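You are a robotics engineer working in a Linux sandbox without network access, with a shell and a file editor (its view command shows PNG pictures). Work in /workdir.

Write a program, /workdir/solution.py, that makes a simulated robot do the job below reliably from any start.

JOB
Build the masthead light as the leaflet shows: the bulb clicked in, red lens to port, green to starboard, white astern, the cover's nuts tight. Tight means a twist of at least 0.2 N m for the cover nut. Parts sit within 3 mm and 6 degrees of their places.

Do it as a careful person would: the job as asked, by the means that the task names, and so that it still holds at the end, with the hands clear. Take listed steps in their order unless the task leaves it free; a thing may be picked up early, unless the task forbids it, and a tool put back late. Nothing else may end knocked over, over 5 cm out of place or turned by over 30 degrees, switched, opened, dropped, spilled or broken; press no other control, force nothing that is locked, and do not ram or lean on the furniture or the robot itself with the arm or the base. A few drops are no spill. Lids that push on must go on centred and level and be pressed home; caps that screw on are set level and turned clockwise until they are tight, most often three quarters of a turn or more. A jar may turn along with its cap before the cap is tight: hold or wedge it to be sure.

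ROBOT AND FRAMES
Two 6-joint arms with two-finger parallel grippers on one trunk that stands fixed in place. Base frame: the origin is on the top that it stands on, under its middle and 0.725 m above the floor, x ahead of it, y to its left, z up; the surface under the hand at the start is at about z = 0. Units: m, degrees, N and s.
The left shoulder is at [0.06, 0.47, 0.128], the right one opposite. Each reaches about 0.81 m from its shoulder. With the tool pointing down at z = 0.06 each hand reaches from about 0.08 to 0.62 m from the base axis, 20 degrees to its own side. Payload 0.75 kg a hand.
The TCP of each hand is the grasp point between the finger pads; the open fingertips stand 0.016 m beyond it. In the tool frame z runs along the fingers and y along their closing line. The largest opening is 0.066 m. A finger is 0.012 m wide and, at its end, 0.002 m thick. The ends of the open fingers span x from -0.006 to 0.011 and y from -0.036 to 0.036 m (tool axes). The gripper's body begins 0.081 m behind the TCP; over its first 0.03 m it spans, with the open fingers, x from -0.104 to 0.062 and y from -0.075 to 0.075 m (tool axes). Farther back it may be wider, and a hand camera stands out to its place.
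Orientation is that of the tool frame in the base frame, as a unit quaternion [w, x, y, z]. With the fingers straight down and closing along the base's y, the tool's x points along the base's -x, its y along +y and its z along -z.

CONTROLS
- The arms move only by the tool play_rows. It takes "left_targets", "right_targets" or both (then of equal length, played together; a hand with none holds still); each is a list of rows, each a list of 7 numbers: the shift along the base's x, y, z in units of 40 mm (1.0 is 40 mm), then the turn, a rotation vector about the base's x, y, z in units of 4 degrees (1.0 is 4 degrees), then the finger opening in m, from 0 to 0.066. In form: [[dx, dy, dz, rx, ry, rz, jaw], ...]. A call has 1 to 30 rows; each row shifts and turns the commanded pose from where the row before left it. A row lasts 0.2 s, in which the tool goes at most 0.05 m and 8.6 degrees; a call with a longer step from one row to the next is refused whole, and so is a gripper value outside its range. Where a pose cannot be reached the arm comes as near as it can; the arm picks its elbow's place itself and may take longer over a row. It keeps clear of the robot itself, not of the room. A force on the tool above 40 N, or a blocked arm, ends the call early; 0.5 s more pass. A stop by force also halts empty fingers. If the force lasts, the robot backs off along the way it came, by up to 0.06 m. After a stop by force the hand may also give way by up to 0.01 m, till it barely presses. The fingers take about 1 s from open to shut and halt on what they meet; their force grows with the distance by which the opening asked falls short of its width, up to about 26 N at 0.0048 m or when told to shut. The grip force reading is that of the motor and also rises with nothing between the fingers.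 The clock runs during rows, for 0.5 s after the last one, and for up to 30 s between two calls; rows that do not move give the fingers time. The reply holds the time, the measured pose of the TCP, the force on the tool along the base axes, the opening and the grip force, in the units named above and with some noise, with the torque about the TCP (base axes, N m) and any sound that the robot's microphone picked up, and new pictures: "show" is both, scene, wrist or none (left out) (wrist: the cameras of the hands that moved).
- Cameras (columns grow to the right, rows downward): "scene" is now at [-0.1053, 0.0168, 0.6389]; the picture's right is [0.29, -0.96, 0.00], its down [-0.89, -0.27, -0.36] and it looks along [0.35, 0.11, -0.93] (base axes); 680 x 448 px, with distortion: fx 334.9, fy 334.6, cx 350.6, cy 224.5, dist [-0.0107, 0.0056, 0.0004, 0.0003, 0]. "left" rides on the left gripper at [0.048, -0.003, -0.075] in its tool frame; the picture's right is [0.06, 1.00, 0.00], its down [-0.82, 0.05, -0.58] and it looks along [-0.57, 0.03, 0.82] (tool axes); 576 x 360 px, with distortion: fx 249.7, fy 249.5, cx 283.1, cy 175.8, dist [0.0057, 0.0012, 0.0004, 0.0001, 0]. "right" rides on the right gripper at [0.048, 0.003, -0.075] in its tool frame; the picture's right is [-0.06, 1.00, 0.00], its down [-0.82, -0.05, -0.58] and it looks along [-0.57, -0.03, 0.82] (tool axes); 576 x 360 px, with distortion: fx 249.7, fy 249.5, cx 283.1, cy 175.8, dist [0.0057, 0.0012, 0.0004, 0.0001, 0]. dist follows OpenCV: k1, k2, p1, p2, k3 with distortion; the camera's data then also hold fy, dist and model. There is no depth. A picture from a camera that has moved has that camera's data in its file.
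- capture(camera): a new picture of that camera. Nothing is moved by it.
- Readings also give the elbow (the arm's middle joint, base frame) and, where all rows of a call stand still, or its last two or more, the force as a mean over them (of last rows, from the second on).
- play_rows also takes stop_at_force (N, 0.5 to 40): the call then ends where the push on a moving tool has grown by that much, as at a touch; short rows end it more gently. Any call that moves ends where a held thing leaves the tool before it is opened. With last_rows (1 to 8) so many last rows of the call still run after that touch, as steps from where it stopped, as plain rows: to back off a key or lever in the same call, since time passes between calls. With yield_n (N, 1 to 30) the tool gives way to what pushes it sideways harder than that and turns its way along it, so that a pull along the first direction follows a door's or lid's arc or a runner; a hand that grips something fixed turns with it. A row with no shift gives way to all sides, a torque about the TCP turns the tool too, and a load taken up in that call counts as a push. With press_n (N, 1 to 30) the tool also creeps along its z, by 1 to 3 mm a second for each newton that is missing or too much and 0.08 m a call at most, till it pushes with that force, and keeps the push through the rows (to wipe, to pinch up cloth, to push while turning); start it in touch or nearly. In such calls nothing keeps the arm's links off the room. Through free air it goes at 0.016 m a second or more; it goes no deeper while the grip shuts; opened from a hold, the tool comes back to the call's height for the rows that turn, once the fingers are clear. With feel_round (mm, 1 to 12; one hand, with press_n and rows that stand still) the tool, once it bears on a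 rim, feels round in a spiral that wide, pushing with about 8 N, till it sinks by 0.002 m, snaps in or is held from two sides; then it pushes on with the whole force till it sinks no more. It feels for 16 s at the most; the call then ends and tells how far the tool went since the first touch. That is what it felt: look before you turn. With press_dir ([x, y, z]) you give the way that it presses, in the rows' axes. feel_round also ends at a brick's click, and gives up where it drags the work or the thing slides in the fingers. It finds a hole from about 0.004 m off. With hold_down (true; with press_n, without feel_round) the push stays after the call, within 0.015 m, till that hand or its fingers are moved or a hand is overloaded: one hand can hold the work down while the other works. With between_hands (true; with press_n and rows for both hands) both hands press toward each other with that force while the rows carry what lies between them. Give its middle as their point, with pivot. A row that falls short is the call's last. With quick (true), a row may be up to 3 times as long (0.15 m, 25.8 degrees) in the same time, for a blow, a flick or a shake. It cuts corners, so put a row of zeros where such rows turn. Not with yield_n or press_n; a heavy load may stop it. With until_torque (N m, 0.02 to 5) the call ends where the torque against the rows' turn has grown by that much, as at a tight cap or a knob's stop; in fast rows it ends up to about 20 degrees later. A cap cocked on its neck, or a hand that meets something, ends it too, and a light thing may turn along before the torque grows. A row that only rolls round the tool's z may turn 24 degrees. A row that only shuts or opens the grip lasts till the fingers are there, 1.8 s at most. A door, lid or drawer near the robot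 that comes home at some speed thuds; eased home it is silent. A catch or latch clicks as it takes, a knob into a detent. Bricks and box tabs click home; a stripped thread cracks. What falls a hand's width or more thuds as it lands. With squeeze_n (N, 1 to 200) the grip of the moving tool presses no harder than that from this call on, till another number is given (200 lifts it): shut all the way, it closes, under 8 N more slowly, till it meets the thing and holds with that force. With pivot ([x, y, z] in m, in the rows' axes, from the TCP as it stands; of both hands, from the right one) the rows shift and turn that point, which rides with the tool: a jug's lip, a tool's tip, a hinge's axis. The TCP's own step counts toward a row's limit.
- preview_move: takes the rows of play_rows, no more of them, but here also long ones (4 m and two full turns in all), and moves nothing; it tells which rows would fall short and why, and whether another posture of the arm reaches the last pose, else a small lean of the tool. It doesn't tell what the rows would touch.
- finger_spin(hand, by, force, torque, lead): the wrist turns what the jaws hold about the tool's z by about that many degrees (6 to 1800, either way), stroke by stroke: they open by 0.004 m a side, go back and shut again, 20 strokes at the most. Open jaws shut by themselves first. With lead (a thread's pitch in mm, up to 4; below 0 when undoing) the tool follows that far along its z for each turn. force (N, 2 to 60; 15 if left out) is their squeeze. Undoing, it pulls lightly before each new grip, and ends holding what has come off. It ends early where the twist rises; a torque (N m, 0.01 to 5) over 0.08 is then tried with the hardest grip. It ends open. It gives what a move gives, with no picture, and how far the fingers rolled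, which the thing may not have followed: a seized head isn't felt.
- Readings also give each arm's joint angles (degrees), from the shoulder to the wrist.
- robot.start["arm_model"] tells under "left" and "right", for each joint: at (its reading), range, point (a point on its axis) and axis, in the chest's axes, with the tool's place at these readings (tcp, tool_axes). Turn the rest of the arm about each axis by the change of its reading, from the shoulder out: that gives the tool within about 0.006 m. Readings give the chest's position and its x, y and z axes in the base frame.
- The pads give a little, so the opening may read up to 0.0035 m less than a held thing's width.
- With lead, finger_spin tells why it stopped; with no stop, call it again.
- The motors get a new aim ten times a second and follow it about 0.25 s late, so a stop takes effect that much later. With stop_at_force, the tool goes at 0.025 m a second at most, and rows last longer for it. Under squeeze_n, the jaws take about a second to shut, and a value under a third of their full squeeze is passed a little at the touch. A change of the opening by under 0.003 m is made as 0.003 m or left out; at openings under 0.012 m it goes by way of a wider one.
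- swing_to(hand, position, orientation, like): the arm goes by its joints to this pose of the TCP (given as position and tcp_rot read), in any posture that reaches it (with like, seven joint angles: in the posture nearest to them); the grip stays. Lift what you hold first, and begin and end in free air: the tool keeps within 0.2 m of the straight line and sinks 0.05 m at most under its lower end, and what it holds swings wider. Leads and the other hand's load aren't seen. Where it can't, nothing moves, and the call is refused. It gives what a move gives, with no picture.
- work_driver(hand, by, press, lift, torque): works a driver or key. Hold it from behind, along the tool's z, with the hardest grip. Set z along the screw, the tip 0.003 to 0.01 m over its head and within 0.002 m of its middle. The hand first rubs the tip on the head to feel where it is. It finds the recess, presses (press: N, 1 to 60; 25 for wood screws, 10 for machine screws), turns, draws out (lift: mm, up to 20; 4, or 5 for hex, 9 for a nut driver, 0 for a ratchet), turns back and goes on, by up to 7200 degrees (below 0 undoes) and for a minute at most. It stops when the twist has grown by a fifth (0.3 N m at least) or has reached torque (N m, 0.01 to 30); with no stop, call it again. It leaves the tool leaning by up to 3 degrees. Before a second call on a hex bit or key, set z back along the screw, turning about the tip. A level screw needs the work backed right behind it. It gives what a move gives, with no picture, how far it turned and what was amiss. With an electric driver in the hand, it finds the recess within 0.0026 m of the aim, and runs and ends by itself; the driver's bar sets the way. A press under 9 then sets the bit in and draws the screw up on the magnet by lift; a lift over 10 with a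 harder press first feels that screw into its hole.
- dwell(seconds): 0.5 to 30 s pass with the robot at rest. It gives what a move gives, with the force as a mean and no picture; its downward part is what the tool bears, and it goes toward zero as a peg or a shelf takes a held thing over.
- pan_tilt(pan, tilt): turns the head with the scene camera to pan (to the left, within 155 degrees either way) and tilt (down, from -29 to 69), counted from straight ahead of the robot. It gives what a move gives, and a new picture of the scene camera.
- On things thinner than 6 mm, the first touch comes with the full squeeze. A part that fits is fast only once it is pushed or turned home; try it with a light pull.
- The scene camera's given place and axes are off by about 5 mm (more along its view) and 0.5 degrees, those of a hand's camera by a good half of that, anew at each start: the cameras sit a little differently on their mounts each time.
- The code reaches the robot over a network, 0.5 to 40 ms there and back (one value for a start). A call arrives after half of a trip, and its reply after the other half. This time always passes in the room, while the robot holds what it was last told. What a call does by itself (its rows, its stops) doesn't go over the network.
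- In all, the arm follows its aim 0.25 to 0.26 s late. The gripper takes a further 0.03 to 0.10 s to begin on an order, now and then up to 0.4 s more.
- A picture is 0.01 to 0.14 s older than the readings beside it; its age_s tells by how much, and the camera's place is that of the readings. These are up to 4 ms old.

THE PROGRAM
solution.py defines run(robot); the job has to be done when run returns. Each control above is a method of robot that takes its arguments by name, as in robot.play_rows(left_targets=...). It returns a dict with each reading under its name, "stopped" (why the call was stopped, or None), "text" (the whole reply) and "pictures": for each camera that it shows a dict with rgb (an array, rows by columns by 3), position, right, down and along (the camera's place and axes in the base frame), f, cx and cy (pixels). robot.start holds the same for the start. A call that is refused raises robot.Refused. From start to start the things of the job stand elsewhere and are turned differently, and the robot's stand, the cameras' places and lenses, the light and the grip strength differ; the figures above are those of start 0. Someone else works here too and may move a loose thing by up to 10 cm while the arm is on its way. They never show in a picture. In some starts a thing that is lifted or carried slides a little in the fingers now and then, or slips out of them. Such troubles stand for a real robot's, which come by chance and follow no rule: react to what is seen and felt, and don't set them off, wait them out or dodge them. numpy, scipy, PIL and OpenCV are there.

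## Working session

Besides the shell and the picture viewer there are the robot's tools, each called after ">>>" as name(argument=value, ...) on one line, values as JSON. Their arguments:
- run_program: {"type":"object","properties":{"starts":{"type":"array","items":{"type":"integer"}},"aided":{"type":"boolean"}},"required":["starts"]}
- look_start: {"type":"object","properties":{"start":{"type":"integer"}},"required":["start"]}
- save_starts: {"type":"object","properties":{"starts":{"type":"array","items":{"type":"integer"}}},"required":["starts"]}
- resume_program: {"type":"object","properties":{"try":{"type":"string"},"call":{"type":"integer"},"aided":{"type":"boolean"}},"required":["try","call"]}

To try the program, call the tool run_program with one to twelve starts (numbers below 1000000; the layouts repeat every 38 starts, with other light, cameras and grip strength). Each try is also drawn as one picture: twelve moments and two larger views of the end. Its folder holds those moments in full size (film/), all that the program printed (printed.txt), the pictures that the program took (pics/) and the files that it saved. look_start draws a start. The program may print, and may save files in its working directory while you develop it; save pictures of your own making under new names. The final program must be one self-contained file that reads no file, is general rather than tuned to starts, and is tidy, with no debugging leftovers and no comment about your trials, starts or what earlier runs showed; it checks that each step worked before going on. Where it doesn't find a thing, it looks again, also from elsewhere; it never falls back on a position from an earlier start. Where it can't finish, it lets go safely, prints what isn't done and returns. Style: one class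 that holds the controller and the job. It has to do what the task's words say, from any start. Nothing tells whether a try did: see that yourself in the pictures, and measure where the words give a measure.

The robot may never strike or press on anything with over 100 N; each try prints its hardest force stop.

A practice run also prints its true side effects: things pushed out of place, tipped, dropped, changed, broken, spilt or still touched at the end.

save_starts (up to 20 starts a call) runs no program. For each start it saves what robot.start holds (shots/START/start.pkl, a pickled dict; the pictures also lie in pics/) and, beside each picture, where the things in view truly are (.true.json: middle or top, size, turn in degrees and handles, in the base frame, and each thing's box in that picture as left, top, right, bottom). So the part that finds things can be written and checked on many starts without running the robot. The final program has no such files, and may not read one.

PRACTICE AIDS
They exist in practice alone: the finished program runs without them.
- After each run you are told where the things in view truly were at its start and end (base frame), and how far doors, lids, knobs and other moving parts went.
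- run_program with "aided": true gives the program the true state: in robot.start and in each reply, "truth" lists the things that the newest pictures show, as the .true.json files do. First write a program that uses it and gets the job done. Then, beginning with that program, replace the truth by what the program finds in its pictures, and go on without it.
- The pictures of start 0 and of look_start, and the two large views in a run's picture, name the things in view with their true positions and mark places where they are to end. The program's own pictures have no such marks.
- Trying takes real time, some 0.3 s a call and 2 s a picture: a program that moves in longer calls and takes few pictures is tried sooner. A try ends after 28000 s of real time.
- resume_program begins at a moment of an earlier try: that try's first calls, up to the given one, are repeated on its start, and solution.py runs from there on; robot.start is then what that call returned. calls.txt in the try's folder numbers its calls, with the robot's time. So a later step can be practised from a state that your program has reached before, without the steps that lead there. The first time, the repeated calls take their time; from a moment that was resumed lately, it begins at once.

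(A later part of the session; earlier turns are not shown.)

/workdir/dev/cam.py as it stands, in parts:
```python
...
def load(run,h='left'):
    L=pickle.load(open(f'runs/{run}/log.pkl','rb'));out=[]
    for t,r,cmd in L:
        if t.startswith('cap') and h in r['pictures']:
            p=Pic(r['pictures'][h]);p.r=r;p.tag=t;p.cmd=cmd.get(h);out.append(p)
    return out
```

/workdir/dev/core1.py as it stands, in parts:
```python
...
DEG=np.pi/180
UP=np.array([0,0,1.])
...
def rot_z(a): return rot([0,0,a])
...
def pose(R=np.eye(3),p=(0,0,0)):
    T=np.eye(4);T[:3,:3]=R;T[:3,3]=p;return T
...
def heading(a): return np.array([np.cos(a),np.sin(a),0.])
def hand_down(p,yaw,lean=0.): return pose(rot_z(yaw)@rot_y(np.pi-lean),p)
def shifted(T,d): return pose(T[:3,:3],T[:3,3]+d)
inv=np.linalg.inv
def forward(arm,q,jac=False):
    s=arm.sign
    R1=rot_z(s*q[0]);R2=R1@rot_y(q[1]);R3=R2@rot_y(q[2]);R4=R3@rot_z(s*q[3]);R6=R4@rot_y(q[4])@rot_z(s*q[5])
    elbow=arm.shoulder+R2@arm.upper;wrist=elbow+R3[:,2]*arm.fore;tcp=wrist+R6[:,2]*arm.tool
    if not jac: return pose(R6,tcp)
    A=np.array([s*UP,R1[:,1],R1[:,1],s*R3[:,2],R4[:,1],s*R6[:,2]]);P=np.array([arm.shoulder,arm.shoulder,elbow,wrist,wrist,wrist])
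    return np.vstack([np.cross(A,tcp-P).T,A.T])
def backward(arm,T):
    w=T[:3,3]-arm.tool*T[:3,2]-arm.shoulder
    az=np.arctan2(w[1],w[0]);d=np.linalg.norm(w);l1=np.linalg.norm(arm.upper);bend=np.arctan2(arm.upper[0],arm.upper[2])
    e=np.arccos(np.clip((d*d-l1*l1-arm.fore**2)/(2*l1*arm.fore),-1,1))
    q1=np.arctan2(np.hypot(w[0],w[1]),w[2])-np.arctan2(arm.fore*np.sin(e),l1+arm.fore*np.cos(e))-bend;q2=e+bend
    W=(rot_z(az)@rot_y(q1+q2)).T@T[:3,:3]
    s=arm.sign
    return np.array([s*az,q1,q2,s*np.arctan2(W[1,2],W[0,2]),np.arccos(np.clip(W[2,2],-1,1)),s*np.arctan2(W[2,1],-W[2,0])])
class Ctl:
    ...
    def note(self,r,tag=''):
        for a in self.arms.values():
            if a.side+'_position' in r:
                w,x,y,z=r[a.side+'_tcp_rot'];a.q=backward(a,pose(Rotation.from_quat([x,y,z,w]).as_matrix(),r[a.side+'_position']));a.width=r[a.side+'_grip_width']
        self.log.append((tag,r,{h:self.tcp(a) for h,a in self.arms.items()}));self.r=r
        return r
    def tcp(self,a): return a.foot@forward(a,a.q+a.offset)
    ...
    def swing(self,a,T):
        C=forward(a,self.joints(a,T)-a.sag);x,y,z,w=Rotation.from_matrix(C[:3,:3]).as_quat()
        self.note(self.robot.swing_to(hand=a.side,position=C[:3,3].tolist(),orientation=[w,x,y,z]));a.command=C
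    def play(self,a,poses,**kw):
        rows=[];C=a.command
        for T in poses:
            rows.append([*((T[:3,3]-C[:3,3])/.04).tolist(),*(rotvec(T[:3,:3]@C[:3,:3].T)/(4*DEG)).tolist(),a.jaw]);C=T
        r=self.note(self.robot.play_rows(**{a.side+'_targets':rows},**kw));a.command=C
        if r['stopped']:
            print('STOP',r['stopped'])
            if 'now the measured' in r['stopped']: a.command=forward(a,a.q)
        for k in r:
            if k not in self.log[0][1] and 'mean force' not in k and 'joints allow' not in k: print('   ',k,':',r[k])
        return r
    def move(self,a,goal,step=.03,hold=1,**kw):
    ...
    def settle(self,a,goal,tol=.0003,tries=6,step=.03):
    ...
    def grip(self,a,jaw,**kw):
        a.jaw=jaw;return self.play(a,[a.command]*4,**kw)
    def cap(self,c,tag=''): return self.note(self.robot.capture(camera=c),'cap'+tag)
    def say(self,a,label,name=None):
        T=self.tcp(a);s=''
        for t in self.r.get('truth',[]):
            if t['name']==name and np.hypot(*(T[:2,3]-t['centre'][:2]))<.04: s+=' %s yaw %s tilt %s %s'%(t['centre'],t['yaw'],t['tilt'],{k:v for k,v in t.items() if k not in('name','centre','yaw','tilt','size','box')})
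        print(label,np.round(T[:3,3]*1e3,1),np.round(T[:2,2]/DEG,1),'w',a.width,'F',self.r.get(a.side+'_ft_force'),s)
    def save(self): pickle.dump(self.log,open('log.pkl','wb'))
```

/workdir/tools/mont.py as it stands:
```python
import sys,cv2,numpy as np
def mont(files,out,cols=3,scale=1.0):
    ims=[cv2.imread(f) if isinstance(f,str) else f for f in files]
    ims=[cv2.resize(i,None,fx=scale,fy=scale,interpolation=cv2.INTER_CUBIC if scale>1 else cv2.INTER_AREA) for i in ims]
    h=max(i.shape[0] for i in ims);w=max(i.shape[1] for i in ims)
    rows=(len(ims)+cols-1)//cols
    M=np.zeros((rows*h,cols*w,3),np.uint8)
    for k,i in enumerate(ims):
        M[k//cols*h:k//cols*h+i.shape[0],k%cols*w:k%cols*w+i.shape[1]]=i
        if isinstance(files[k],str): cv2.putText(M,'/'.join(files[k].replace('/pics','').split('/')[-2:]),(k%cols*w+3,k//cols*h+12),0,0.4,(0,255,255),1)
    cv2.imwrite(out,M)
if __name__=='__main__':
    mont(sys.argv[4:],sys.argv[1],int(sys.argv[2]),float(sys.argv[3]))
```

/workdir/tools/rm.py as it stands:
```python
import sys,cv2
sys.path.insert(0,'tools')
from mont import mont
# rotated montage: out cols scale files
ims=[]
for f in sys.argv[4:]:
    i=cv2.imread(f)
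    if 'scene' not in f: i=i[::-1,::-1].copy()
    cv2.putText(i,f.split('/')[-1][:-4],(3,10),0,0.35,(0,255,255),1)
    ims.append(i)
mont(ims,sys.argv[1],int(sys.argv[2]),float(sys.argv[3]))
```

```bash
cd /workdir; cut -c1-200 runs/007*/printed.txt | grep -v -e ^right -e ^chest | sed "s/{'foot_top_z': //" | head -32;  F=(runs/007*/pics/*left.png); echo ${#F[@]}; python3 tools/rm.py view/m.png 3 1.1 ${F[@]: -9}
```

```text
  settle 6 [ 1.1  0.4 -1.6] [-0.16  0.29 -0.09  0.01  0.1  -0.19]
over [250.6 102.7 148.4] [-0.1  0.3] w 0.0032 F [3.3, -5.2, -2.9]  [0.246, 0.101, 0.127] yaw -180.0 tilt 1 [0.101, 0.152]}
  settle 3 [ 0.1 -0.1  0.6] [-0.   -0.12  0.06 -0.01 -0.11  0.06]
over [249.6 102.3 110.6] [ 0.1 -0.1] w 0.0032 F [-1.4, 3.6, -0.4]  [0.246, 0.1, 0.089] yaw -180.0 tilt 1 [0.063, 0.115]}
down 0.100 [249.6 102.3  99.6] [ 0.  -0.2] w 0.0032 F [0.1, -0.9, 3.6]  [0.246, 0.1, 0.078] yaw -180.0 tilt 1 [0.052, 0.104]}
down 0.094 [249.7 101.7  96.7] [ 0.1 -0.5] w 0.0032 F [-1.5, 2.7, 8.7]  [0.246, 0.1, 0.075] yaw -180.0 tilt 1 [0.05, 0.1]}
open [249.8 101.2  96.8] [ 0.3 -0.7] w 0.0166 F [2.3, -3.4, 0.5]  [0.246, 0.099, 0.075] yaw -180.0 tilt 0 [0.05, 0.1]}
up [249.9 101.8 125.5] [ 0.3 -0.5] w 0.0166 F [-0.2, 0.0, -5.0]  [0.246, 0.099, 0.075] yaw -180.0 tilt 0 [0.05, 0.1]}
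  settle 6 [ 0.1 -1.2  5.6] [ 0.03  0.09 -1.2   0.04  1.01  0.11]
  settle 6 [-0.6  0.2 -1.1] [ 0.03 -0.01  0.2   0.02 -0.11 -0.48]
grip [418.  -92.2  26.8] [ 14.3 -22.7] w 0.0227 F [8.0, -13.4, 0.7]  [0.407, -0.097, 0.01] yaw -91.0 tilt 0 [0.0, 0.019]}
lift [408.8 -76.5  69.6] [ 14.4 -23. ] w 0.0227 F [9.7, -15.8, -2.8]  [0.398, -0.081, 0.052] yaw -91.0 tilt 0 [0.042, 0.062]}
put [140.    0.7  26.3] [  4.8 -26.6] w 0.0497 F [-0.5, -1.6, 3.5]  [0.127, -0.006, 0.01] yaw -113.0 tilt 0 [0.0, 0.019]}
  settle 6 [ 0.3 -0.7  1.9] [-0.02 -0.05 -0.3  -0.02  0.26 -0.06]
  settle 3 [-0.1  0.1  0.1] [-0.04  0.04 -0.09  0.14  0.15  0.11]
grip [141.6  -8.7  24.3] [ 0.  -0.1] w 0.0227 F [0.0, -2.2, -0.5]  [0.128, -0.006, 0.01] yaw -113.0 tilt 0 [0.0, 0.02]}
  settle 2 [0.1 0.  0.4] [ 0.04  0.06 -0.18 -0.13  0.22  0.04]
over [292.1 100.1 150.4] [0.1 0.2] w 0.0227 F [5.6, -9.3, -2.0]  [0.276, 0.102, 0.137] yaw -90.0 tilt 0 [0.127, 0.146]}
  settle 6 [-0.1  0.5 -0.1] [-0.01 -0.04  0.08 -0.04  0.02 -0.18]
over [293.6  98.5 143.9] [0.  0.1] w 0.0227 F [6.5, -8.4, 0.7]  [0.278, 0.101, 0.13] yaw -90.0 tilt 0 [0.12, 0.14]}
down 0.140 [293.4  98.3 138.5] [-0.1  0.3] w 0.0227 F [0.9, -0.2, 2.5]  [0.278, 0.1, 0.124] yaw -90.0 tilt 0 [0.115, 0.134]}
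down 0.136 [293.   98.5 136.4] [-0.1  0.3] w 0.0227 F [4.3, -6.7, 1.4]  [0.277, 0.101, 0.122] yaw -90.0 tilt 0 [0.113, 0.132]}
down 0.132 [293.   98.6 130.8] [0.1 0.3] w 0.0227 F [-0.1, -1.1, 3.7]  [0.278, 0.101, 0.117] yaw -90.0 tilt 0 [0.107, 0.126]}
down 0.128 [293.   98.7 127.2] [0.1 0.3] w 0.0227 F [0.9, -1.2, 2.8]  [0.277, 0.101, 0.113] yaw -90.0 tilt 0 [0.103, 0.123]}
down 0.124 [293.1  98.6 124.3] [0.1 0.3] w 0.0227 F [1.7, -1.4, 9.4]  [0.278, 0.101, 0.11] yaw -90.0 tilt 0 [0.101, 0.12]}
down 0.120 [293.5  97.9 124. ] [ 0.3 -0.1] w 0.0227 F [2.0, -2.4, 14.9]  [0.278, 0.1, 0.11] yaw -90.0 tilt 0 [0.1, 0.119]}
open [293.5  98.  123.3] [ 0.2 -0.2] w 0.04 F [4.6, -7.7, 1.6]  [0.278, 0.1, 0.11] yaw -90.0 tilt 0 [0.1, 0.119]}
  settle 6 [ 0.4 -0.6  2.7] [-0.01 -0.07 -0.38 -0.02  0.21  0.07]
  settle 6 [-0.4  0.3 -1.4] [ 0.02 -0.07  0.41  0.03 -0.33  0.09]
grip [272.  -64.7  22. ] [-0. -0.] w 0.0234 F [7.4, -15.3, -0.6]  [0.259, -0.065, 0.012] yaw 110.0 tilt 0 [0.0, 0.023]}
  settle 6 [-0.6  0.2  0.9] [ 0.01 -0.22  0.17  0.12 -0.1   0.07]
over [275.1  61.  145.9] [-0.  -0.2] w 0.0234 F [0.5, -1.2, -6.4]  [0.261, 0.061, 0.136] yaw 110.0 tilt 0 [0.124, 0.147]}
16
```

View /workdir/view/m.png

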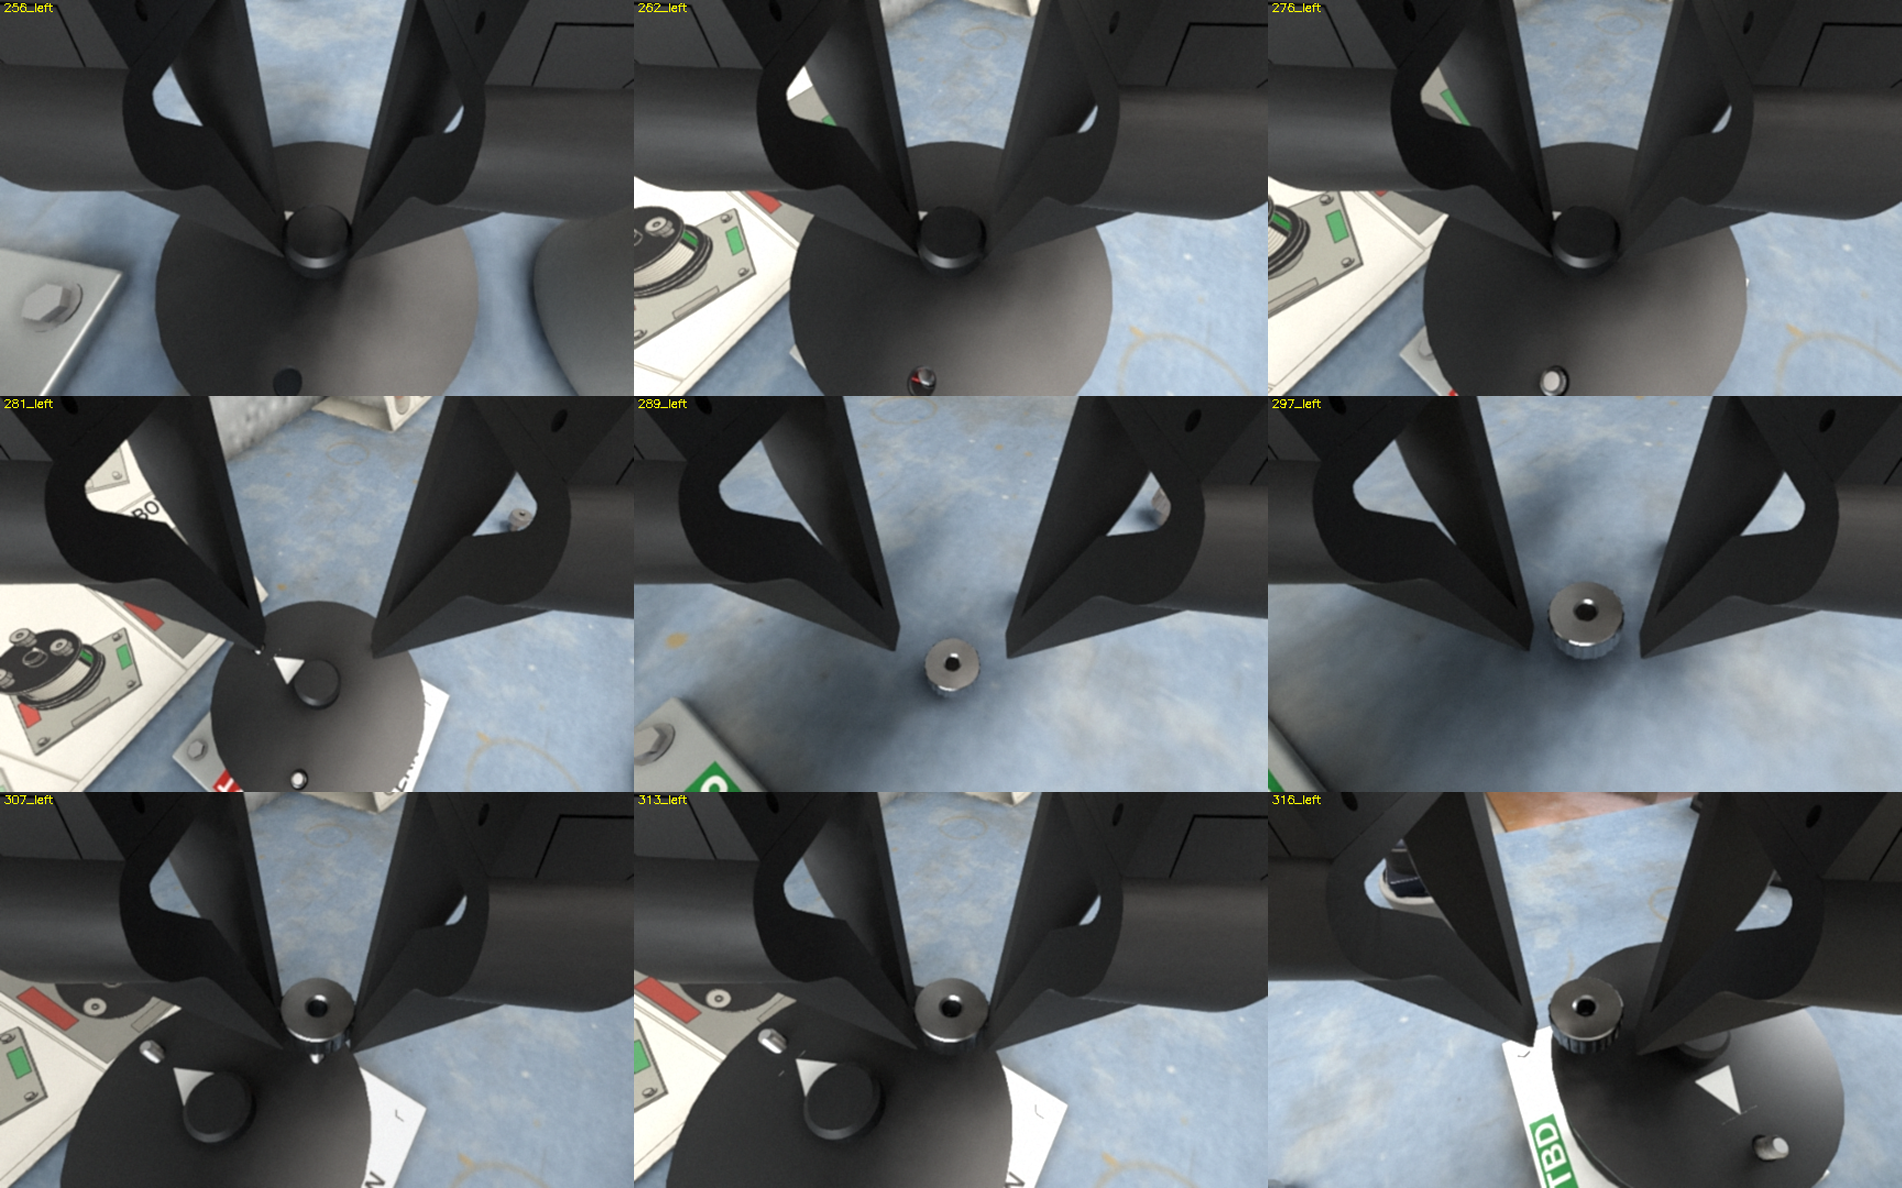

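```bash
cd /workdir; tail -4 runs/007_start0/calls.txt; cat > /tmp/a.py <<'E'
import pickle,numpy as np
np.set_printoptions(formatter={'float':lambda v:'%5.2f'%v},linewidth=170)
L=pickle.load(open('runs/007_start0/log.pkl','rb'))
M=[l[3] for l in L if len(l)>3];D=np.degrees
for k in list(range(16,22))+list(range(len(M)-22,len(M)-4)):
    m=M[k];print(k,m['n'],'daim',D(m['aim']-M[k-1]['aim'])[[0,1,2,4]],'went',D(m['q']-m['q0'])[[0,1,2,4]],'q-aim',D(m['q']-m['aim'])[[0,1,2,4]],'%.0f'%D(m['q'][2]))
E
python3 /tmp/a.py
cat dev/core1.py > solution.py; cat >> solution.py <<'E'
def run(robot):
    c=Ctl(robot);L=c.arms['left'];L.offset=np.array([0,.49,-.61,.02,-3.31,2.65])*DEG
    B=np.array([.29196,.10004,0]);name='cover nut';p=B+.0425*heading(-112.5*DEG)
    def roll(deg,rate,**kw):
        n=int(np.ceil(abs(deg)/rate));C=L.command
        r=c.play(L,[C@pose(rot_z(deg*DEG*(k+1)/n)) for k in range(n)]+[C@pose(rot_z(deg*DEG))]*2,**kw)
        print('   roll',deg,'q5 %.1f lag %.1f'%(L.q[5]/DEG,(L.q-backward(L,L.command))[5]/DEG),r['left_ft_torque'],r['left_grip_force'],r['clock']);c.say(L,'   ',name)
    try:
        c.note(robot.dwell(seconds=.5));L.jaw=.034
        c.swing(L,shifted(c.tcp(L),.001*UP))
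        roll(-300,23);y=93*DEG
        for k in range(9):
            z=max(.129,.134-k*.00083)
            c.settle(L,hand_down(p+z*UP,y),tol=.0005,tries=2)
            c.grip(L,0)
            if k<4: roll(300,23)
            else:
                for j in range(3): roll(100,8)
            c.grip(L,.034);roll(-300,23)
        c.cap('left')
    finally: c.save()
E
```

```text
274 303.6 s play_rows
275 303.6 s capture
276 366.0 s finger_spin
277 366.0 s capture
16 5 daim [ 0.23 25.93 -26.35  0.70] went [ 0.29 25.64 -25.64 -0.38] q-aim [-0.04  0.12  1.32 -0.27] 44
17 1 daim [-0.41  0.10 -0.16  0.07] went [-0.50  0.44 -0.74  0.36] q-aim [-0.13  0.46  0.74  0.02] 44
18 1 daim [ 0.36 -2.08  0.80 -0.36] went [ 0.35 -0.12  0.02  0.11] q-aim [-0.14  2.42 -0.04  0.49] 44
19 1 daim [-0.02  1.09  0.20 -0.24] went [ 0.01 -0.06  0.56 -0.65] q-aim [-0.12  1.26  0.32  0.09] 44
20 1 daim [-0.01  0.74 -0.77  0.47] went [-0.03  0.06 -0.12  0.15] q-aim [-0.13  0.58  0.97 -0.23] 44
21 1 daim [ 0.01 -0.74 -0.24  0.25] went [ 0.04  0.09 -1.44  1.26] q-aim [-0.10  1.41 -0.23  0.78] 43
64 1 daim [-0.04  0.64  0.80 -0.37] went [-0.05 -0.02  0.79 -0.61] q-aim [-0.04  0.83  0.23  0.04] 38
65 1 daim [ 0.10  0.26 -0.58  0.38] went [ 0.04  0.05 -0.11  0.13] q-aim [-0.09  0.62  0.71 -0.21] 38
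66 1 daim [-0.08 -0.53 -0.47  0.37] went [ 0.02  0.10 -1.32  1.13] q-aim [ 0.00  1.25 -0.15  0.55] 37
67 1 daim [-0.05 -1.13  0.67 -0.57] went [-0.05 -0.15  0.48 -0.55] q-aim [ 0.01  2.23 -0.34  0.56] 37
68 7 daim [ 0.09  2.68  5.84 -6.51] went [ 0.06  1.04  5.81 -6.59] q-aim [-0.02  0.58 -0.38  0.47] 43
69 1 daim [-0.12 -1.81 -0.09  0.23] went [-0.01 -0.04  0.44  0.18] q-aim [ 0.09  2.35  0.15  0.42] 44
70 1 daim [-0.02 -0.08 -0.39 -0.21] went [-0.03 -0.07 -0.03 -0.40] q-aim [ 0.08  2.36  0.51  0.23] 44
71 1 daim [ 0.05  0.80 -0.37  0.20] went [-0.01 -0.09 -0.04 -0.03] q-aim [ 0.02  1.47  0.83 -0.00] 43
72 1 daim [ 0.01  1.09 -0.32  0.33] went [ 0.03  0.16 -0.62  0.55] q-aim [ 0.03  0.54  0.54  0.22] 43
73 1 daim [-0.07 -1.86  0.89 -0.33] went [-0.02 -0.16  0.70 -0.55] q-aim [ 0.09  2.24  0.35 -0.00] 44
74 5 daim [-0.26 -12.70 -2.72 15.23] went [-0.38 -12.19 -3.15 15.68] q-aim [-0.04  2.75 -0.15  0.53] 40
75 4 daim [-5.99 -19.63 33.67 -13.61] went [-5.94 -20.71 34.02 -13.76] q-aim [ 0.02  1.67  0.20  0.38] 74
76 4 daim [ 0.34  1.78  2.34 -2.69] went [ 0.17  0.50  1.96 -2.55] q-aim [-0.15  0.38 -0.18  0.52] 76
77 1 daim [-0.18 -0.09  0.16 -0.12] went [-0.02 -0.02  0.28 -0.26] q-aim [ 0.01  0.45 -0.06  0.38] 77
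78 1 daim [ 0.04  0.19  0.25 -0.15] went [ 0.01 -0.04  0.53 -0.39] q-aim [-0.02  0.22  0.22  0.14] 77
79 1 daim [-0.03  0.13 -0.44  0.20] went [ 0.01  0.31 -0.08  0.18] q-aim [ 0.01  0.41  0.58  0.13] 77
80 1 daim [-0.02 -1.63 -0.20  0.05] went [-0.01 -0.04  0.00 -0.06] q-aim [ 0.01  1.99  0.78  0.02] 77
81 1 daim [ 0.03 -0.14 -0.20  0.11] went [ 0.01 -0.36 -0.03  0.02] q-aim [-0.00  1.77  0.96 -0.07] 77
```

>>> resume_program(try="runs/007_start0", call=276, aided=true)

```text
start 0: the program ran to its end; ended at 518 s after 63 calls; force stops 2, the hardest at 48 N; side effects: ml nut2 is still touched; picture: runs/008_start0/film.png
truly, at the start (base frame, m): red lens middle [0.094, 0.069, 0.025], turned 27.0 degrees; green lens middle [0.064, 0.22, 0.025], turned 53.0 degrees; white lens middle [0.244, 0.399, 0.025], turned 102.0 degrees; light cover middle [0.406, -0.097, 0.01], turned -91.0 degrees; led bulb middle [0.242, 0.307, 0.022], turned 91.0 degrees; cover nut middle [0.242, -0.129, 0.012], turned -42.0 degrees; cover nut middle [0.197, -0.256, 0.012], turned -164.0 degrees; cover nut middle [0.258, -0.065, 0.012], turned 110.0 degrees; leaflet middle [0.545, -0.62, 0.133], turned -90.0 degrees; bulb block middle [0.328, 0.42, 0.007], turned -90.0 degrees; catch pot middle [0.278, -0.58, 0.043], turned -90.0 degrees; liner cup middle [0.198, -0.42, 0.033], turned -90.0 degrees; leaflet middle [0.495, 0.232, 0.133], turned -90.0 degrees; pot lid middle [0.363, -0.78, 0.017], turned -90.0 degrees
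truly, at the end (base frame, m): green lens middle [0.297, 0.069, 0.075], turned -59.0 degrees; white lens middle [0.246, 0.099, 0.075], turned -180.0 degrees; light cover middle [0.278, 0.1, 0.11], turned -90.0 degrees; cover nut middle [0.242, -0.129, 0.012], turned -42.0 degrees; cover nut middle [0.197, -0.256, 0.012], turned -164.0 degrees; cover nut middle [0.262, 0.061, 0.118], turned 25.0 degrees; leaflet middle [0.545, -0.62, 0.133], turned -90.0 degrees; leaflet middle [0.495, 0.232, 0.133], turned -90.0 degrees; catch pot middle [0.278, -0.58, 0.043], turned -90.0 degrees; liner cup middle [0.198, -0.42, 0.033], turned -90.0 degrees; bulb block middle [0.328, 0.42, 0.007], turned -90.0 degrees; pot lid middle [0.363, -0.78, 0.017], turned -90.0 degrees
.262, 0.061, 0.118] yaw 24.0 tilt 0 {'foot_top_z': [0.106, 0.129]}
   roll 100 q5 -46.7 lag 1.0 [0.36, 0.06, 0.13] 20.2 490.6
    [258.3  57.3 137.6] [-0.1 -1.1] w 0.0 F [-8.5, -2.2, 6.3]  [0.262, 0.061, 0.118] yaw 25.0 tilt 0 {'foot_top_z': [0.106, 0.129]}
STOP stopped in row 14 (left hand): the force on the tool passed its limit at 40 N (the readings are from after the stop); the commanded pose is now the measured one
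    stops so far : 1, the hardest at 40 N
    stopped in row 14 (left hand) : the force on the tool passed its limit at 40 N (the readings are from after the stop); the commanded pose is now the measured one
   roll 100 q5 -137.3 lag 0.0 [0.11, -0.05, -0.02] 20.7 493.7
    [255.6  70.2 138.7] [-2.8  1.4] w 0.0 F [-1.7, 2.4, -1.5]  [0.262, 0.061, 0.118] yaw 25.0 tilt 0 {'foot_top_z': [0.106, 0.129]}
    stops so far : 1, the hardest at 40 N
    stops so far : 1, the hardest at 40 N
   roll -300 q5 161.3 lag -1.4 [0.15, 0.02, -0.18] 0.0 499.1
    [242.   58.  137.8] [-4.5  0.8] w 0.0331 F [2.2, -16.2, 5.0]  [0.262, 0.061, 0.118] yaw 25.0 tilt 0 {'foot_top_z': [0.106, 0.129]}
STOP stopped in row 3 (left hand): the force on the tool passed its limit at 48 N (the readings are from after the stop); the commanded pose is now the measured one
    stops so far : 2, the hardest at 48 N
    stopped in row 3 (left hand) : the force on the tool passed its limit at 48 N (the readings are from after the stop); the commanded pose is now the measured one
    stops so far : 2, the hardest at 48 N
    stops so far : 2, the hardest at 48 N
   roll 100 q5 56.9 lag -0.5 [-0.06, -0.06, 0.03] 20.7 505.4
    [243.6  59.9 137.9] [-5.   0.6] w 0.0 F [-3.6, 7.7, -1.6]  [0.262, 0.061, 0.118] yaw 25.0 tilt 0 {'foot_top_z': [0.106, 0.129]}
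    stops so far : 2, the hardest at 48 N
   roll 100 q5 -41.8 lag 0.8 [0.22, 0.22, 0.02] 20.3 508.9
    [244.9  60.3 137.7] [-3.7  2.5] w 0.0 F [-2.0, 4.9, 0.4]  [0.262, 0.061, 0.118] yaw 25.0 tilt 0 {'foot_top_z': [0.106, 0.129]}
    stops so far : 2, the hardest at 48 N
   roll 100 q5 -141.9 lag 0.6 [0.23, 0.15, 0.0] 20.7 512.5
    [245.3  57.9 130.6] [-2.8  1.5] w 0.0 F [5.8, -12.8, 0.5]  [0.262, 0.061, 0.118] yaw 25.0 tilt 0 {'foot_top_z': [0.106, 0.129]}
    stops so far : 2, the hardest at 48 N
    stops so far : 2, the hardest at 48 N
   roll -300 q5 157.1 lag -0.4 [0.12, 0.13, -0.05] 0.0 517.9
    [239.6  54.5 133. ] [-3.6 -0.1] w 0.0338 F [4.7, -13.6, 1.8]  [0.262, 0.061, 0.118] yaw 25.0 tilt 0 {'foot_top_z': [0.106, 0.129]}
```

```bash
cd /workdir; cut -c1-200 runs/008*/printed.txt | sed "s/{'foot_top_z': .*//" | paste -sd' ' | sed 's/   roll/\nroll/g' | tr -s ' ' | head -24
```

```text
roll -300 q5 152.1 lag -0.2 [0.27, 0.1, -0.02] 0.1 371.5 [275.9 61. 130.8] [-0.3 0.8] w 0.0338 F [0.8, -1.1, 0.9] [0.262, 0.061, 0.123] yaw 114.0 tilt 0 settle 2 [ 0.2 0.1 -0.5] [-0.02 -0.02 0.14 -0.01 -0.18 -0.04] 
roll 300 q5 -146.9 lag 0.4 [-0.13, -0.06, 0.06] 26.4 378.5 [276.2 61.3 133.1] [ 0.1 -0.1] w 0.0234 F [1.8, -3.3, -2.8] [0.262, 0.061, 0.122] yaw 173.0 tilt 0 
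roll -300 q5 152.5 lag -0.3 [-0.13, -0.05, 0.0] 0.0 383.8 [276.1 62. 134. ] [0. 0.1] w 0.0346 F [1.2, -3.3, -1.3] [0.262, 0.061, 0.122] yaw 173.0 tilt 0 settle 1 [ 0.1 -0.1 0.7] [ 0.06 -0.09 0. -0.14 -0.05 0.22] 
roll 300 q5 -146.8 lag 0.4 [-0.26, -0.08, 0.06] 25.7 389.9 [276.2 61. 132.9] [-0.1 0.2] w 0.0234 F [-4.2, 11.0, 0.7] [0.262, 0.061, 0.121] yaw -127.0 tilt 0 
roll -300 q5 152.7 lag -0.1 [-0.01, -0.02, -0.02] 0.0 395.2 [274.9 58.6 133.1] [-0.1 -0.1] w 0.0346 F [-3.4, 6.5, -0.2] [0.262, 0.061, 0.121] yaw -127.0 tilt 0 settle 2 [-0.1 -1.1 0.8] [ 0.03 0.09 -0.3 0.11 0.12 -0.01] 
roll 300 q5 -147.0 lag 0.5 [-0.05, 0.1, 0.07] 25.4 402.4 [277. 60.8 132.2] [ 0.3 -0.3] w 0.0234 F [1.3, -4.0, -1.7] [0.262, 0.061, 0.12] yaw -67.0 tilt 0 
roll -300 q5 152.4 lag -0.2 [0.31, 0.07, -0.01] 0.1 407.7 [275.8 62.6 133.1] [0.1 0. ] w 0.0346 F [1.1, -3.6, -0.5] [0.262, 0.061, 0.12] yaw -67.0 tilt 0 settle 1 [-0.4 -0.2 -0. ] [ 0.01 -0.06 0.11 0.1 -0.14 -0.03] 
roll 300 q5 -146.7 lag 0.6 [-0.32, -0.07, 0.05] 26.0 413.8 [276.8 60.8 131.1] [0. 0.1] w 0.0234 F [-4.7, 10.8, -1.0] [0.262, 0.061, 0.119] yaw -8.0 tilt 0 
roll -300 q5 152.5 lag -0.2 [0.14, 0.0, -0.01] 0.2 419.1 [275.6 58.9 131.2] [-0. -0.3] w 0.0346 F [-1.3, 2.2, 0.0] [0.262, 0.061, 0.119] yaw -8.0 tilt 0 settle 2 [-0. 1.2 -0. ] [-0.01 0.02 -0.03 -0.12 0.35 -0.02] 
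roll 100 q5 53.2 lag 0.7 [-0.22, 0.01, 0.03] 26.3 425.9 [276.1 61.2 130.8] [0.3 0.2] w 0.0234 F [-0.8, 0.6, -6.0] [0.262, 0.061, 0.119] yaw -108.0 tilt 0 
roll 100 q5 -47.0 lag 0.5 [0.31, 0.06, 0.04] 25.5 429.4 [275.3 60.7 130.6] [0.2 0.2] w 0.0234 F [3.1, -6.1, -1.5] [0.262, 0.061, 0.119] yaw 151.0 tilt 0 
roll 100 q5 -146.8 lag 0.7 [0.11, 0.04, 0.03] 26.2 433.0 [275.1 61.5 130.4] [0.2 0.3] w 0.0234 F [0.5, -1.4, -2.6] [0.262, 0.061, 0.119] yaw 51.0 tilt 0 
roll -300 q5 152.0 lag -0.4 [0.24, -0.01, 0.01] 0.0 438.2 [275.4 60.2 134.4] [ 0.2 -0. ] w 0.0346 F [3.5, -6.9, -0.4] [0.262, 0.061, 0.119] yaw 51.0 tilt 0 settle 1 [-0.2 0.1 0.5] [ 0.08 -0.15 0.13 -0.15 -0.12 0.08] 
roll 100 q5 53.0 lag 0.3 [-0.03, -0.14, 0.05] 25.8 444.3 [275.4 61.3 129.5] [-0.1 0.1] w 0.0234 F [-1.6, 1.1, 4.3] [0.262, 0.061, 0.118] yaw -49.0 tilt 0 
roll 100 q5 -46.7 lag 0.6 [-0.22, 0.03, 0.06] 25.9 447.9 [275.7 61.6 129.2] [-0.1 0.1] w 0.0234 F [-1.7, 1.6, 4.3] [0.262, 0.061, 0.118] yaw -149.0 tilt 0 
roll 100 q5 -146.5 lag 0.7 [-0.14, -0.02, 0.11] 25.7 451.4 [275.9 61.4 129. ] [-0.1 -0. ] w 0.0234 F [-1.7, 2.4, 4.4] [0.262, 0.061, 0.118] yaw 111.0 tilt 0 
roll -300 q5 152.6 lag -0.2 [0.26, 0.1, -0.03] 0.1 456.6 [276.2 61.9 127.7] [-0.2 0. ] w 0.0346 F [0.6, -2.4, 3.7] [0.262, 0.061, 0.118] yaw 111.0 tilt 0 settle 1 [ 0.1 -0. -0.7] [ 0.04 0.02 0.1 -0.11 -0.15 0.04] 
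roll 100 q5 54.0 lag 1.5 [-0.18, 0.06, 0.2] 26.1 462.6 [267.1 61.7 128.3] [-0.8 1. ] w 0.0209 F [-7.1, 11.4, -0.3] [0.262, 0.061, 0.118] yaw 50.0 tilt 0 STOP stopped in row 15 (left hand): the held thing left the tool; the commanded pose is now the measured one stopped in row 15 (left hand) : the held thing left the tool; the commanded pose is now the measured one 
roll 100 q5 -47.5 lag 0.0 [-0.14, -0.02, -0.03] 18.5 466.2 [280.7 80.2 129.3] [-0.8 3.7] w 0.0 F [-0.2, 1.9, -0.7] [0.262, 0.061, 0.118] yaw 24.0 tilt 0 
roll 100 q5 -147.4 lag 0.1 [-0.31, -0.07, 0.01] 18.4 469.8 [279.7 81.5 130.6] [-2.5 4.2] w 0.0 F [-4.5, 8.3, -1.8] [0.262, 0.061, 0.118] yaw 30.0 tilt 0 
roll -300 q5 145.6 lag -6.9 [0.23, 0.18, -1.23] 3.3 479.6 [243.3 46. 130.7] [-2.2 1.9] w 0.0353 F [-2.4, -27.5, -10.6] [0.262, 0.061, 0.118] yaw 24.0 tilt 0 settle 2 [-29.6 -15.8 4.8] [ 3.44 0.81 -2.18 1.65 2.36 -0.68] 
roll 100 q5 54.0 lag 1.6 [0.19, 0.33, 0.1] 20.5 487.1 [258.9 55.7 136.6] [0.1 0.4] w 0.0 F [-5.2, -6.9, 5.4] [0.262, 0.061, 0.118] yaw 24.0 tilt 0 
roll 100 q5 -46.7 lag 1.0 [0.36, 0.06, 0.13] 20.2 490.6 [258.3 57.3 137.6] [-0.1 -1.1] w 0.0 F [-8.5, -2.2, 6.3] [0.262, 0.061, 0.118] yaw 25.0 tilt 0 STOP stopped in row 14 (left hand): the force on the tool passed its limit at 40 N (the readings are from after the stop); the commanded pose is now the measured one stops so far : 1, the hardest at 40 N stopped in row 14 (left hand) : the force on the tool passed its limit at 40 N (the readings are from after the stop); the commanded pose is now the measured one 
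```

```bash
cd /workdir; grep -E "447.9|456.6" runs/008_start0/calls.txt; sed -i "s/if k not in self.log\[0\]\[1\] and 'mean force'/if k not in self.log[0][1] and 'stop' not in k and 'mean force'/" dev/core1.py
cat dev/core1.py > solution.py; cat >> solution.py <<'E'
def run(robot):
    np.set_printoptions(formatter={'float':lambda v:'%5.2f'%v},linewidth=170)
    c=Ctl(robot);L=c.arms['left'];L.offset=np.array([0,.49,-.61,.02,-3.31,2.65])*DEG
    B=np.array([.29196,.10004,0]);name='cover nut';p=B+.0425*heading(-112.5*DEG)
    def yaw(): return [t['yaw'] for t in c.r['truth'] if t['name']==name and t['centre'][2]>.1]
    def roll(deg,rate,**kw):
        n=int(np.ceil(abs(deg)/rate));C=L.command
        r=c.play(L,[C@pose(rot_z(deg*DEG*(k+1)/n)) for k in range(n)]+[C@pose(rot_z(deg*DEG))]*2,**kw)
        print('roll',deg,'q5 %.1f lag %.1f'%(L.q[5]/DEG,(L.q-backward(L,L.command))[5]/DEG),r['left_ft_torque'][2],yaw(),(inv(c.tcp(L))@np.r_[p+.123*UP,1])[:2]*1e3,L.width)
        return r['left_ft_torque'][2]
    try:
        c.note(robot.dwell(seconds=.5));L.jaw=0
        c.swing(L,shifted(c.tcp(L),.004*UP));c.grip(L,.034);roll(-150,23);y=45*DEG
        c.settle(L,hand_down(p+.129*UP,y),tol=.0005,tries=3);c.grip(L,0)
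        for k in range(25):
            t=roll(20 if k<4 else 8,8)
            if t>.33 or np.hypot(*(c.tcp(L)[:2,3]-p[:2]))>.002: break
        c.grip(L,.034);c.move(L,hand_down(p+.129*UP,-30*DEG));c.settle(L,hand_down(p+.129*UP,y),tol=.0005,tries=3)
        r=c.note(robot.finger_spin(hand='left',by=200,force=30,torque=.3,lead=1.));print(r['text'].split('head pan')[1],r['clock'],yaw());c.say(L,'spun',name)
        c.swing(L,shifted(c.tcp(L),.03*UP));c.swing(L,hand_down([.26,-.05,.14],-68*DEG))
        c.settle(L,hand_down([.26,-.06,.10],-68*DEG))
        aim=backward(L,L.command);q0=L.q
        for j,st in ((2,.2),(1,.4),(4,.15)):
            for k in list(range(1,8))+list(range(6,-8,-1))+list(range(-6,1)):
                c.play(L,[forward(L,aim+np.eye(6)[j]*k*st*DEG)]*2);print('J',j,'%5.2f'%(k*st),((L.q-q0)/DEG)[[1,2,4]])
    finally: c.save()
E
```

```text
313 447.9 s play_rows
316 456.6 s play_rows
```

>>> resume_program(try="runs/008_start0", call=313, aided=true)

```text
start 0: the program ran to its end; ended at 587 s after 120 calls; force stops 0; side effects: none; picture: runs/009_start0/film.png
truly, at the start (base frame, m): red lens middle [0.094, 0.069, 0.025], turned 27.0 degrees; green lens middle [0.064, 0.22, 0.025], turned 53.0 degrees; white lens middle [0.244, 0.399, 0.025], turned 102.0 degrees; light cover middle [0.406, -0.097, 0.01], turned -91.0 degrees; led bulb middle [0.242, 0.307, 0.022], turned 91.0 degrees; cover nut middle [0.242, -0.129, 0.012], turned -42.0 degrees; cover nut middle [0.197, -0.256, 0.012], turned -164.0 degrees; cover nut middle [0.258, -0.065, 0.012], turned 110.0 degrees; leaflet middle [0.545, -0.62, 0.133], turned -90.0 degrees; bulb block middle [0.328, 0.42, 0.007], turned -90.0 degrees; catch pot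 middle [0.278, -0.58, 0.043], turned -90.0 degrees; liner cup middle [0.198, -0.42, 0.033], turned -90.0 degrees; leaflet middle [0.495, 0.232, 0.133], turned -90.0 degrees; pot lid middle [0.363, -0.78, 0.017], turned -90.0 degrees
truly, at the end (base frame, m): white lens middle [0.246, 0.099, 0.075], turned -180.0 degrees; light cover middle [0.278, 0.1, 0.11], turned -90.0 degrees; cover nut middle [0.242, -0.129, 0.012], turned -42.0 degrees; cover nut middle [0.197, -0.256, 0.012], turned -164.0 degrees; cover nut middle [0.262, 0.061, 0.118], turned 45.0 degrees; leaflet middle [0.545, -0.62, 0.133], turned -90.0 degrees; catch pot middle [0.278, -0.58, 0.043], turned -90.0 degrees; liner cup middle [0.198, -0.42, 0.033], turned -90.0 degrees; leaflet middle [0.495, 0.232, 0.133], turned -90.0 degrees; pot lid middle [0.363, -0.78, 0.017], turned -90.0 degrees
15 -0.07]
J 2  0.40 [-0.07  0.12 -0.03]
J 2  0.60 [-0.38  1.61 -0.73]
J 2  0.80 [-0.25  1.05 -0.10]
J 2  1.00 [-0.24  1.03 -0.08]
J 2  1.20 [-0.31  1.78 -0.45]
J 2  1.40 [-0.35  2.05 -0.48]
J 2  1.20 [-0.31  1.93 -0.25]
J 2  1.00 [-0.32  1.59 -0.22]
J 2  0.80 [-0.30  1.54 -0.19]
J 2  0.60 [-0.30  0.92  0.01]
J 2  0.40 [-0.44  1.18 -0.26]
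J 2  0.20 [-0.38  1.03 -0.17]
J 2  0.00 [-0.33  0.79 -0.56]
J 2 -0.20 [-0.23  0.56 -0.43]
J 2 -0.40 [-0.21  0.06 -0.04]
J 2 -0.60 [-0.30  0.21 -0.17]
J 2 -0.80 [-0.26  0.11 -0.51]
J 2 -1.00 [-0.22  0.01 -0.46]
J 2 -1.20 [-0.15 -0.88  0.10]
J 2 -1.40 [-0.08 -1.04  0.20]
J 2 -1.20 [-0.22 -0.82  0.03]
J 2 -1.00 [-0.23 -0.55 -0.23]
J 2 -0.80 [-0.20 -0.25 -0.41]
J 2 -0.60 [-0.48  0.60 -0.81]
J 2 -0.40 [-0.30 -0.16 -0.05]
J 2 -0.20 [-0.41  0.48 -0.32]
J 2  0.00 [-0.50  0.69 -0.47]
J 1  0.40 [-0.31  0.28 -0.00]
J 1  0.80 [-0.43  0.63 -0.49]
J 1  1.20 [ 0.07  0.54 -0.33]
J 1  1.60 [ 0.69  0.33 -0.07]
J 1  2.00 [ 1.27 -0.08  0.09]
J 1  2.40 [ 1.23  0.68 -0.63]
J 1  2.80 [ 1.65  0.30 -0.18]
J 1  2.40 [ 1.75 -0.07  0.27]
J 1  2.00 [ 1.75 -0.11  0.24]
J 1  1.60 [ 1.51  0.31 -0.20]
J 1  1.20 [ 1.67  0.21 -0.16]
J 1  0.80 [ 1.11  0.75 -0.39]
J 1  0.40 [ 1.12  0.48  0.02]
J 1  0.00 [ 0.47  0.54 -0.37]
J 1 -0.40 [-0.01  0.65 -0.41]
J 1 -0.80 [-0.06  0.35 -0.07]
J 1 -1.20 [-0.06 -0.09  0.22]
J 1 -1.60 [-1.05  0.30 -0.17]
J 1 -2.00 [-1.58  0.56 -0.32]
J 1 -2.40 [-1.85  0.28 -0.18]
J 1 -2.80 [-2.02  0.09  0.18]
J 1 -2.40 [-2.27  0.44 -0.23]
J 1 -2.00 [-2.28  0.44 -0.32]
J 1 -1.60 [-2.33  0.55 -0.47]
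J 1 -1.20 [-2.35  0.61 -0.51]
J 1 -0.80 [-2.02  0.35 -0.08]
J 1 -0.40 [-1.42  0.20 -0.05]
J 1  0.00 [-1.12  0.21 -0.05]
J 4  0.15 [-1.17  0.34 -0.13]
J 4  0.30 [-1.21  0.47 -0.21]
J 4  0.45 [-1.09  0.45  0.03]
J 4  0.60 [-1.13  0.56 -0.03]
J 4  0.75 [-0.97  0.28  0.56]
J 4  0.90 [-0.83  0.04  0.75]
J 4  1.05 [-0.87  0.15  0.69]
J 4  0.90 [-0.87  0.17  0.67]
J 4  0.75 [-0.66 -0.22  1.01]
J 4  0.60 [-0.66 -0.22  1.01]
J 4  0.45 [-0.65 -0.06  0.46]
J 4  0.30 [-0.70  0.07  0.38]
J 4  0.15 [-0.66  0.02  0.39]
J 4  0.00 [-0.75  0.35 -0.04]
J 4 -0.15 [-0.72  0.30 -0.03]
J 4 -0.30 [-0.67  0.20  0.03]
J 4 -0.45 [-0.60  0.18 -0.69]
J 4 -0.60 [-0.65  0.29 -0.75]
J 4 -0.75 [-0.61  0.24 -0.74]
J 4 -0.90 [-0.64  0.08 -0.71]
J 4 -1.05 [-0.56 -0.08 -0.60]
J 4 -0.90 [-0.74  0.28 -1.03]
J 4 -0.75 [-0.70  0.70 -1.24]
J 4 -0.60 [-0.74  0.80 -1.30]
J 4 -0.45 [-0.71  0.70 -0.94]
J 4 -0.30 [-0.67  0.66 -0.53]
J 4 -0.15 [-0.71  0.73 -0.56]
J 4  0.00 [-0.71  0.71 -0.54]
```

```bash
cd /workdir; grep -v '^J' runs/009*/printed.txt | cut -c1-200;  grep '^J 2' runs/009*/printed.txt | head -24 | cut -c4- | paste - - -
```

```text
roll -150 q5 103.3 lag -0.1 0.02 [-149.0] [ 0.54 -1.36] 0.0346
  settle 1 [-0.10 -0.30 -0.90] [ 0.00  0.19 -0.12  0.06  0.08 -0.11]
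roll 20 q5 84.9 lag 0.2 0.04 [-168.0] [-0.57 -0.48] 0.0234
roll 20 q5 65.0 lag 0.3 0.04 [172.0] [-0.67 -0.56] 0.0234
roll 20 q5 45.2 lag 0.5 0.06 [152.0] [-1.00 -0.56] 0.0234
roll 20 q5 25.4 lag 0.7 0.06 [132.0] [-1.24 -0.36] 0.0234
roll 8 q5 17.5 lag 0.8 0.09 [124.0] [-1.27 -0.33] 0.0234
roll 8 q5 9.4 lag 0.7 0.12 [116.0] [-1.31 -0.30] 0.0234
roll 8 q5 1.5 lag 0.8 0.14 [108.0] [-1.34 -0.11] 0.0234
roll 8 q5 -6.6 lag 0.7 0.12 [100.0] [-1.39 -0.06] 0.0234
roll 8 q5 -14.4 lag 0.9 0.14 [93.0] [-1.36  0.03] 0.0234
roll 8 q5 -22.2 lag 1.1 0.13 [85.0] [-1.33  0.21] 0.0234
roll 8 q5 -30.2 lag 1.1 0.15 [77.0] [-1.40  0.29] 0.0234
roll 8 q5 -37.7 lag 1.6 0.23 [70.0] [-1.36  0.37] 0.0234
roll 8 q5 -45.6 lag 1.6 0.22 [62.0] [-1.36  0.35] 0.0234
roll 8 q5 -53.3 lag 2.0 0.29 [56.0] [-1.44  0.47] 0.0234
roll 8 q5 -61.4 lag 1.9 0.32 [51.0] [-1.83  0.47] 0.0234
roll 8 q5 -70.8 lag 0.5 0.11 [51.0] [-3.89  0.41] 0.0234
  settle 3 [-0.10 -0.40  0.40] [ 0.05 -0.01 -0.05 -0.02 -0.03  0.05]
, tilt: [10.0, 62.1]
fingers rolled: 38.0
strokes: 2
stopped: the twist at the wrist rose to the torque asked for 501.6 [45.0]
spun [275.70 61.30 124.10] [ 0.30 -0.30] w 0.0374 F [-1.4, 2.0, -0.8]  [0.262, 0.061, 0.118] yaw 45.0 tilt 0 {'foot_top_z': [0.106, 0.129]}
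  settle 6 [ 0.50  0.20 -0.20] [-0.05  0.06 -0.08 -0.01  0.05 -0.35]
  0.20 [-0.08  0.15 -0.07]	  0.40 [-0.07  0.12 -0.03]	  0.60 [-0.38  1.61 -0.73]
  0.80 [-0.25  1.05 -0.10]	  1.00 [-0.24  1.03 -0.08]	  1.20 [-0.31  1.78 -0.45]
  1.40 [-0.35  2.05 -0.48]	  1.20 [-0.31  1.93 -0.25]	  1.00 [-0.32  1.59 -0.22]
  0.80 [-0.30  1.54 -0.19]	  0.60 [-0.30  0.92  0.01]	  0.40 [-0.44  1.18 -0.26]
  0.20 [-0.38  1.03 -0.17]	  0.00 [-0.33  0.79 -0.56]	 -0.20 [-0.23  0.56 -0.43]
 -0.40 [-0.21  0.06 -0.04]	 -0.60 [-0.30  0.21 -0.17]	 -0.80 [-0.26  0.11 -0.51]
 -1.00 [-0.22  0.01 -0.46]	 -1.20 [-0.15 -0.88  0.10]	 -1.40 [-0.08 -1.04  0.20]
 -1.20 [-0.22 -0.82  0.03]	 -1.00 [-0.23 -0.55 -0.23]	 -0.80 [-0.20 -0.25 -0.41]
```

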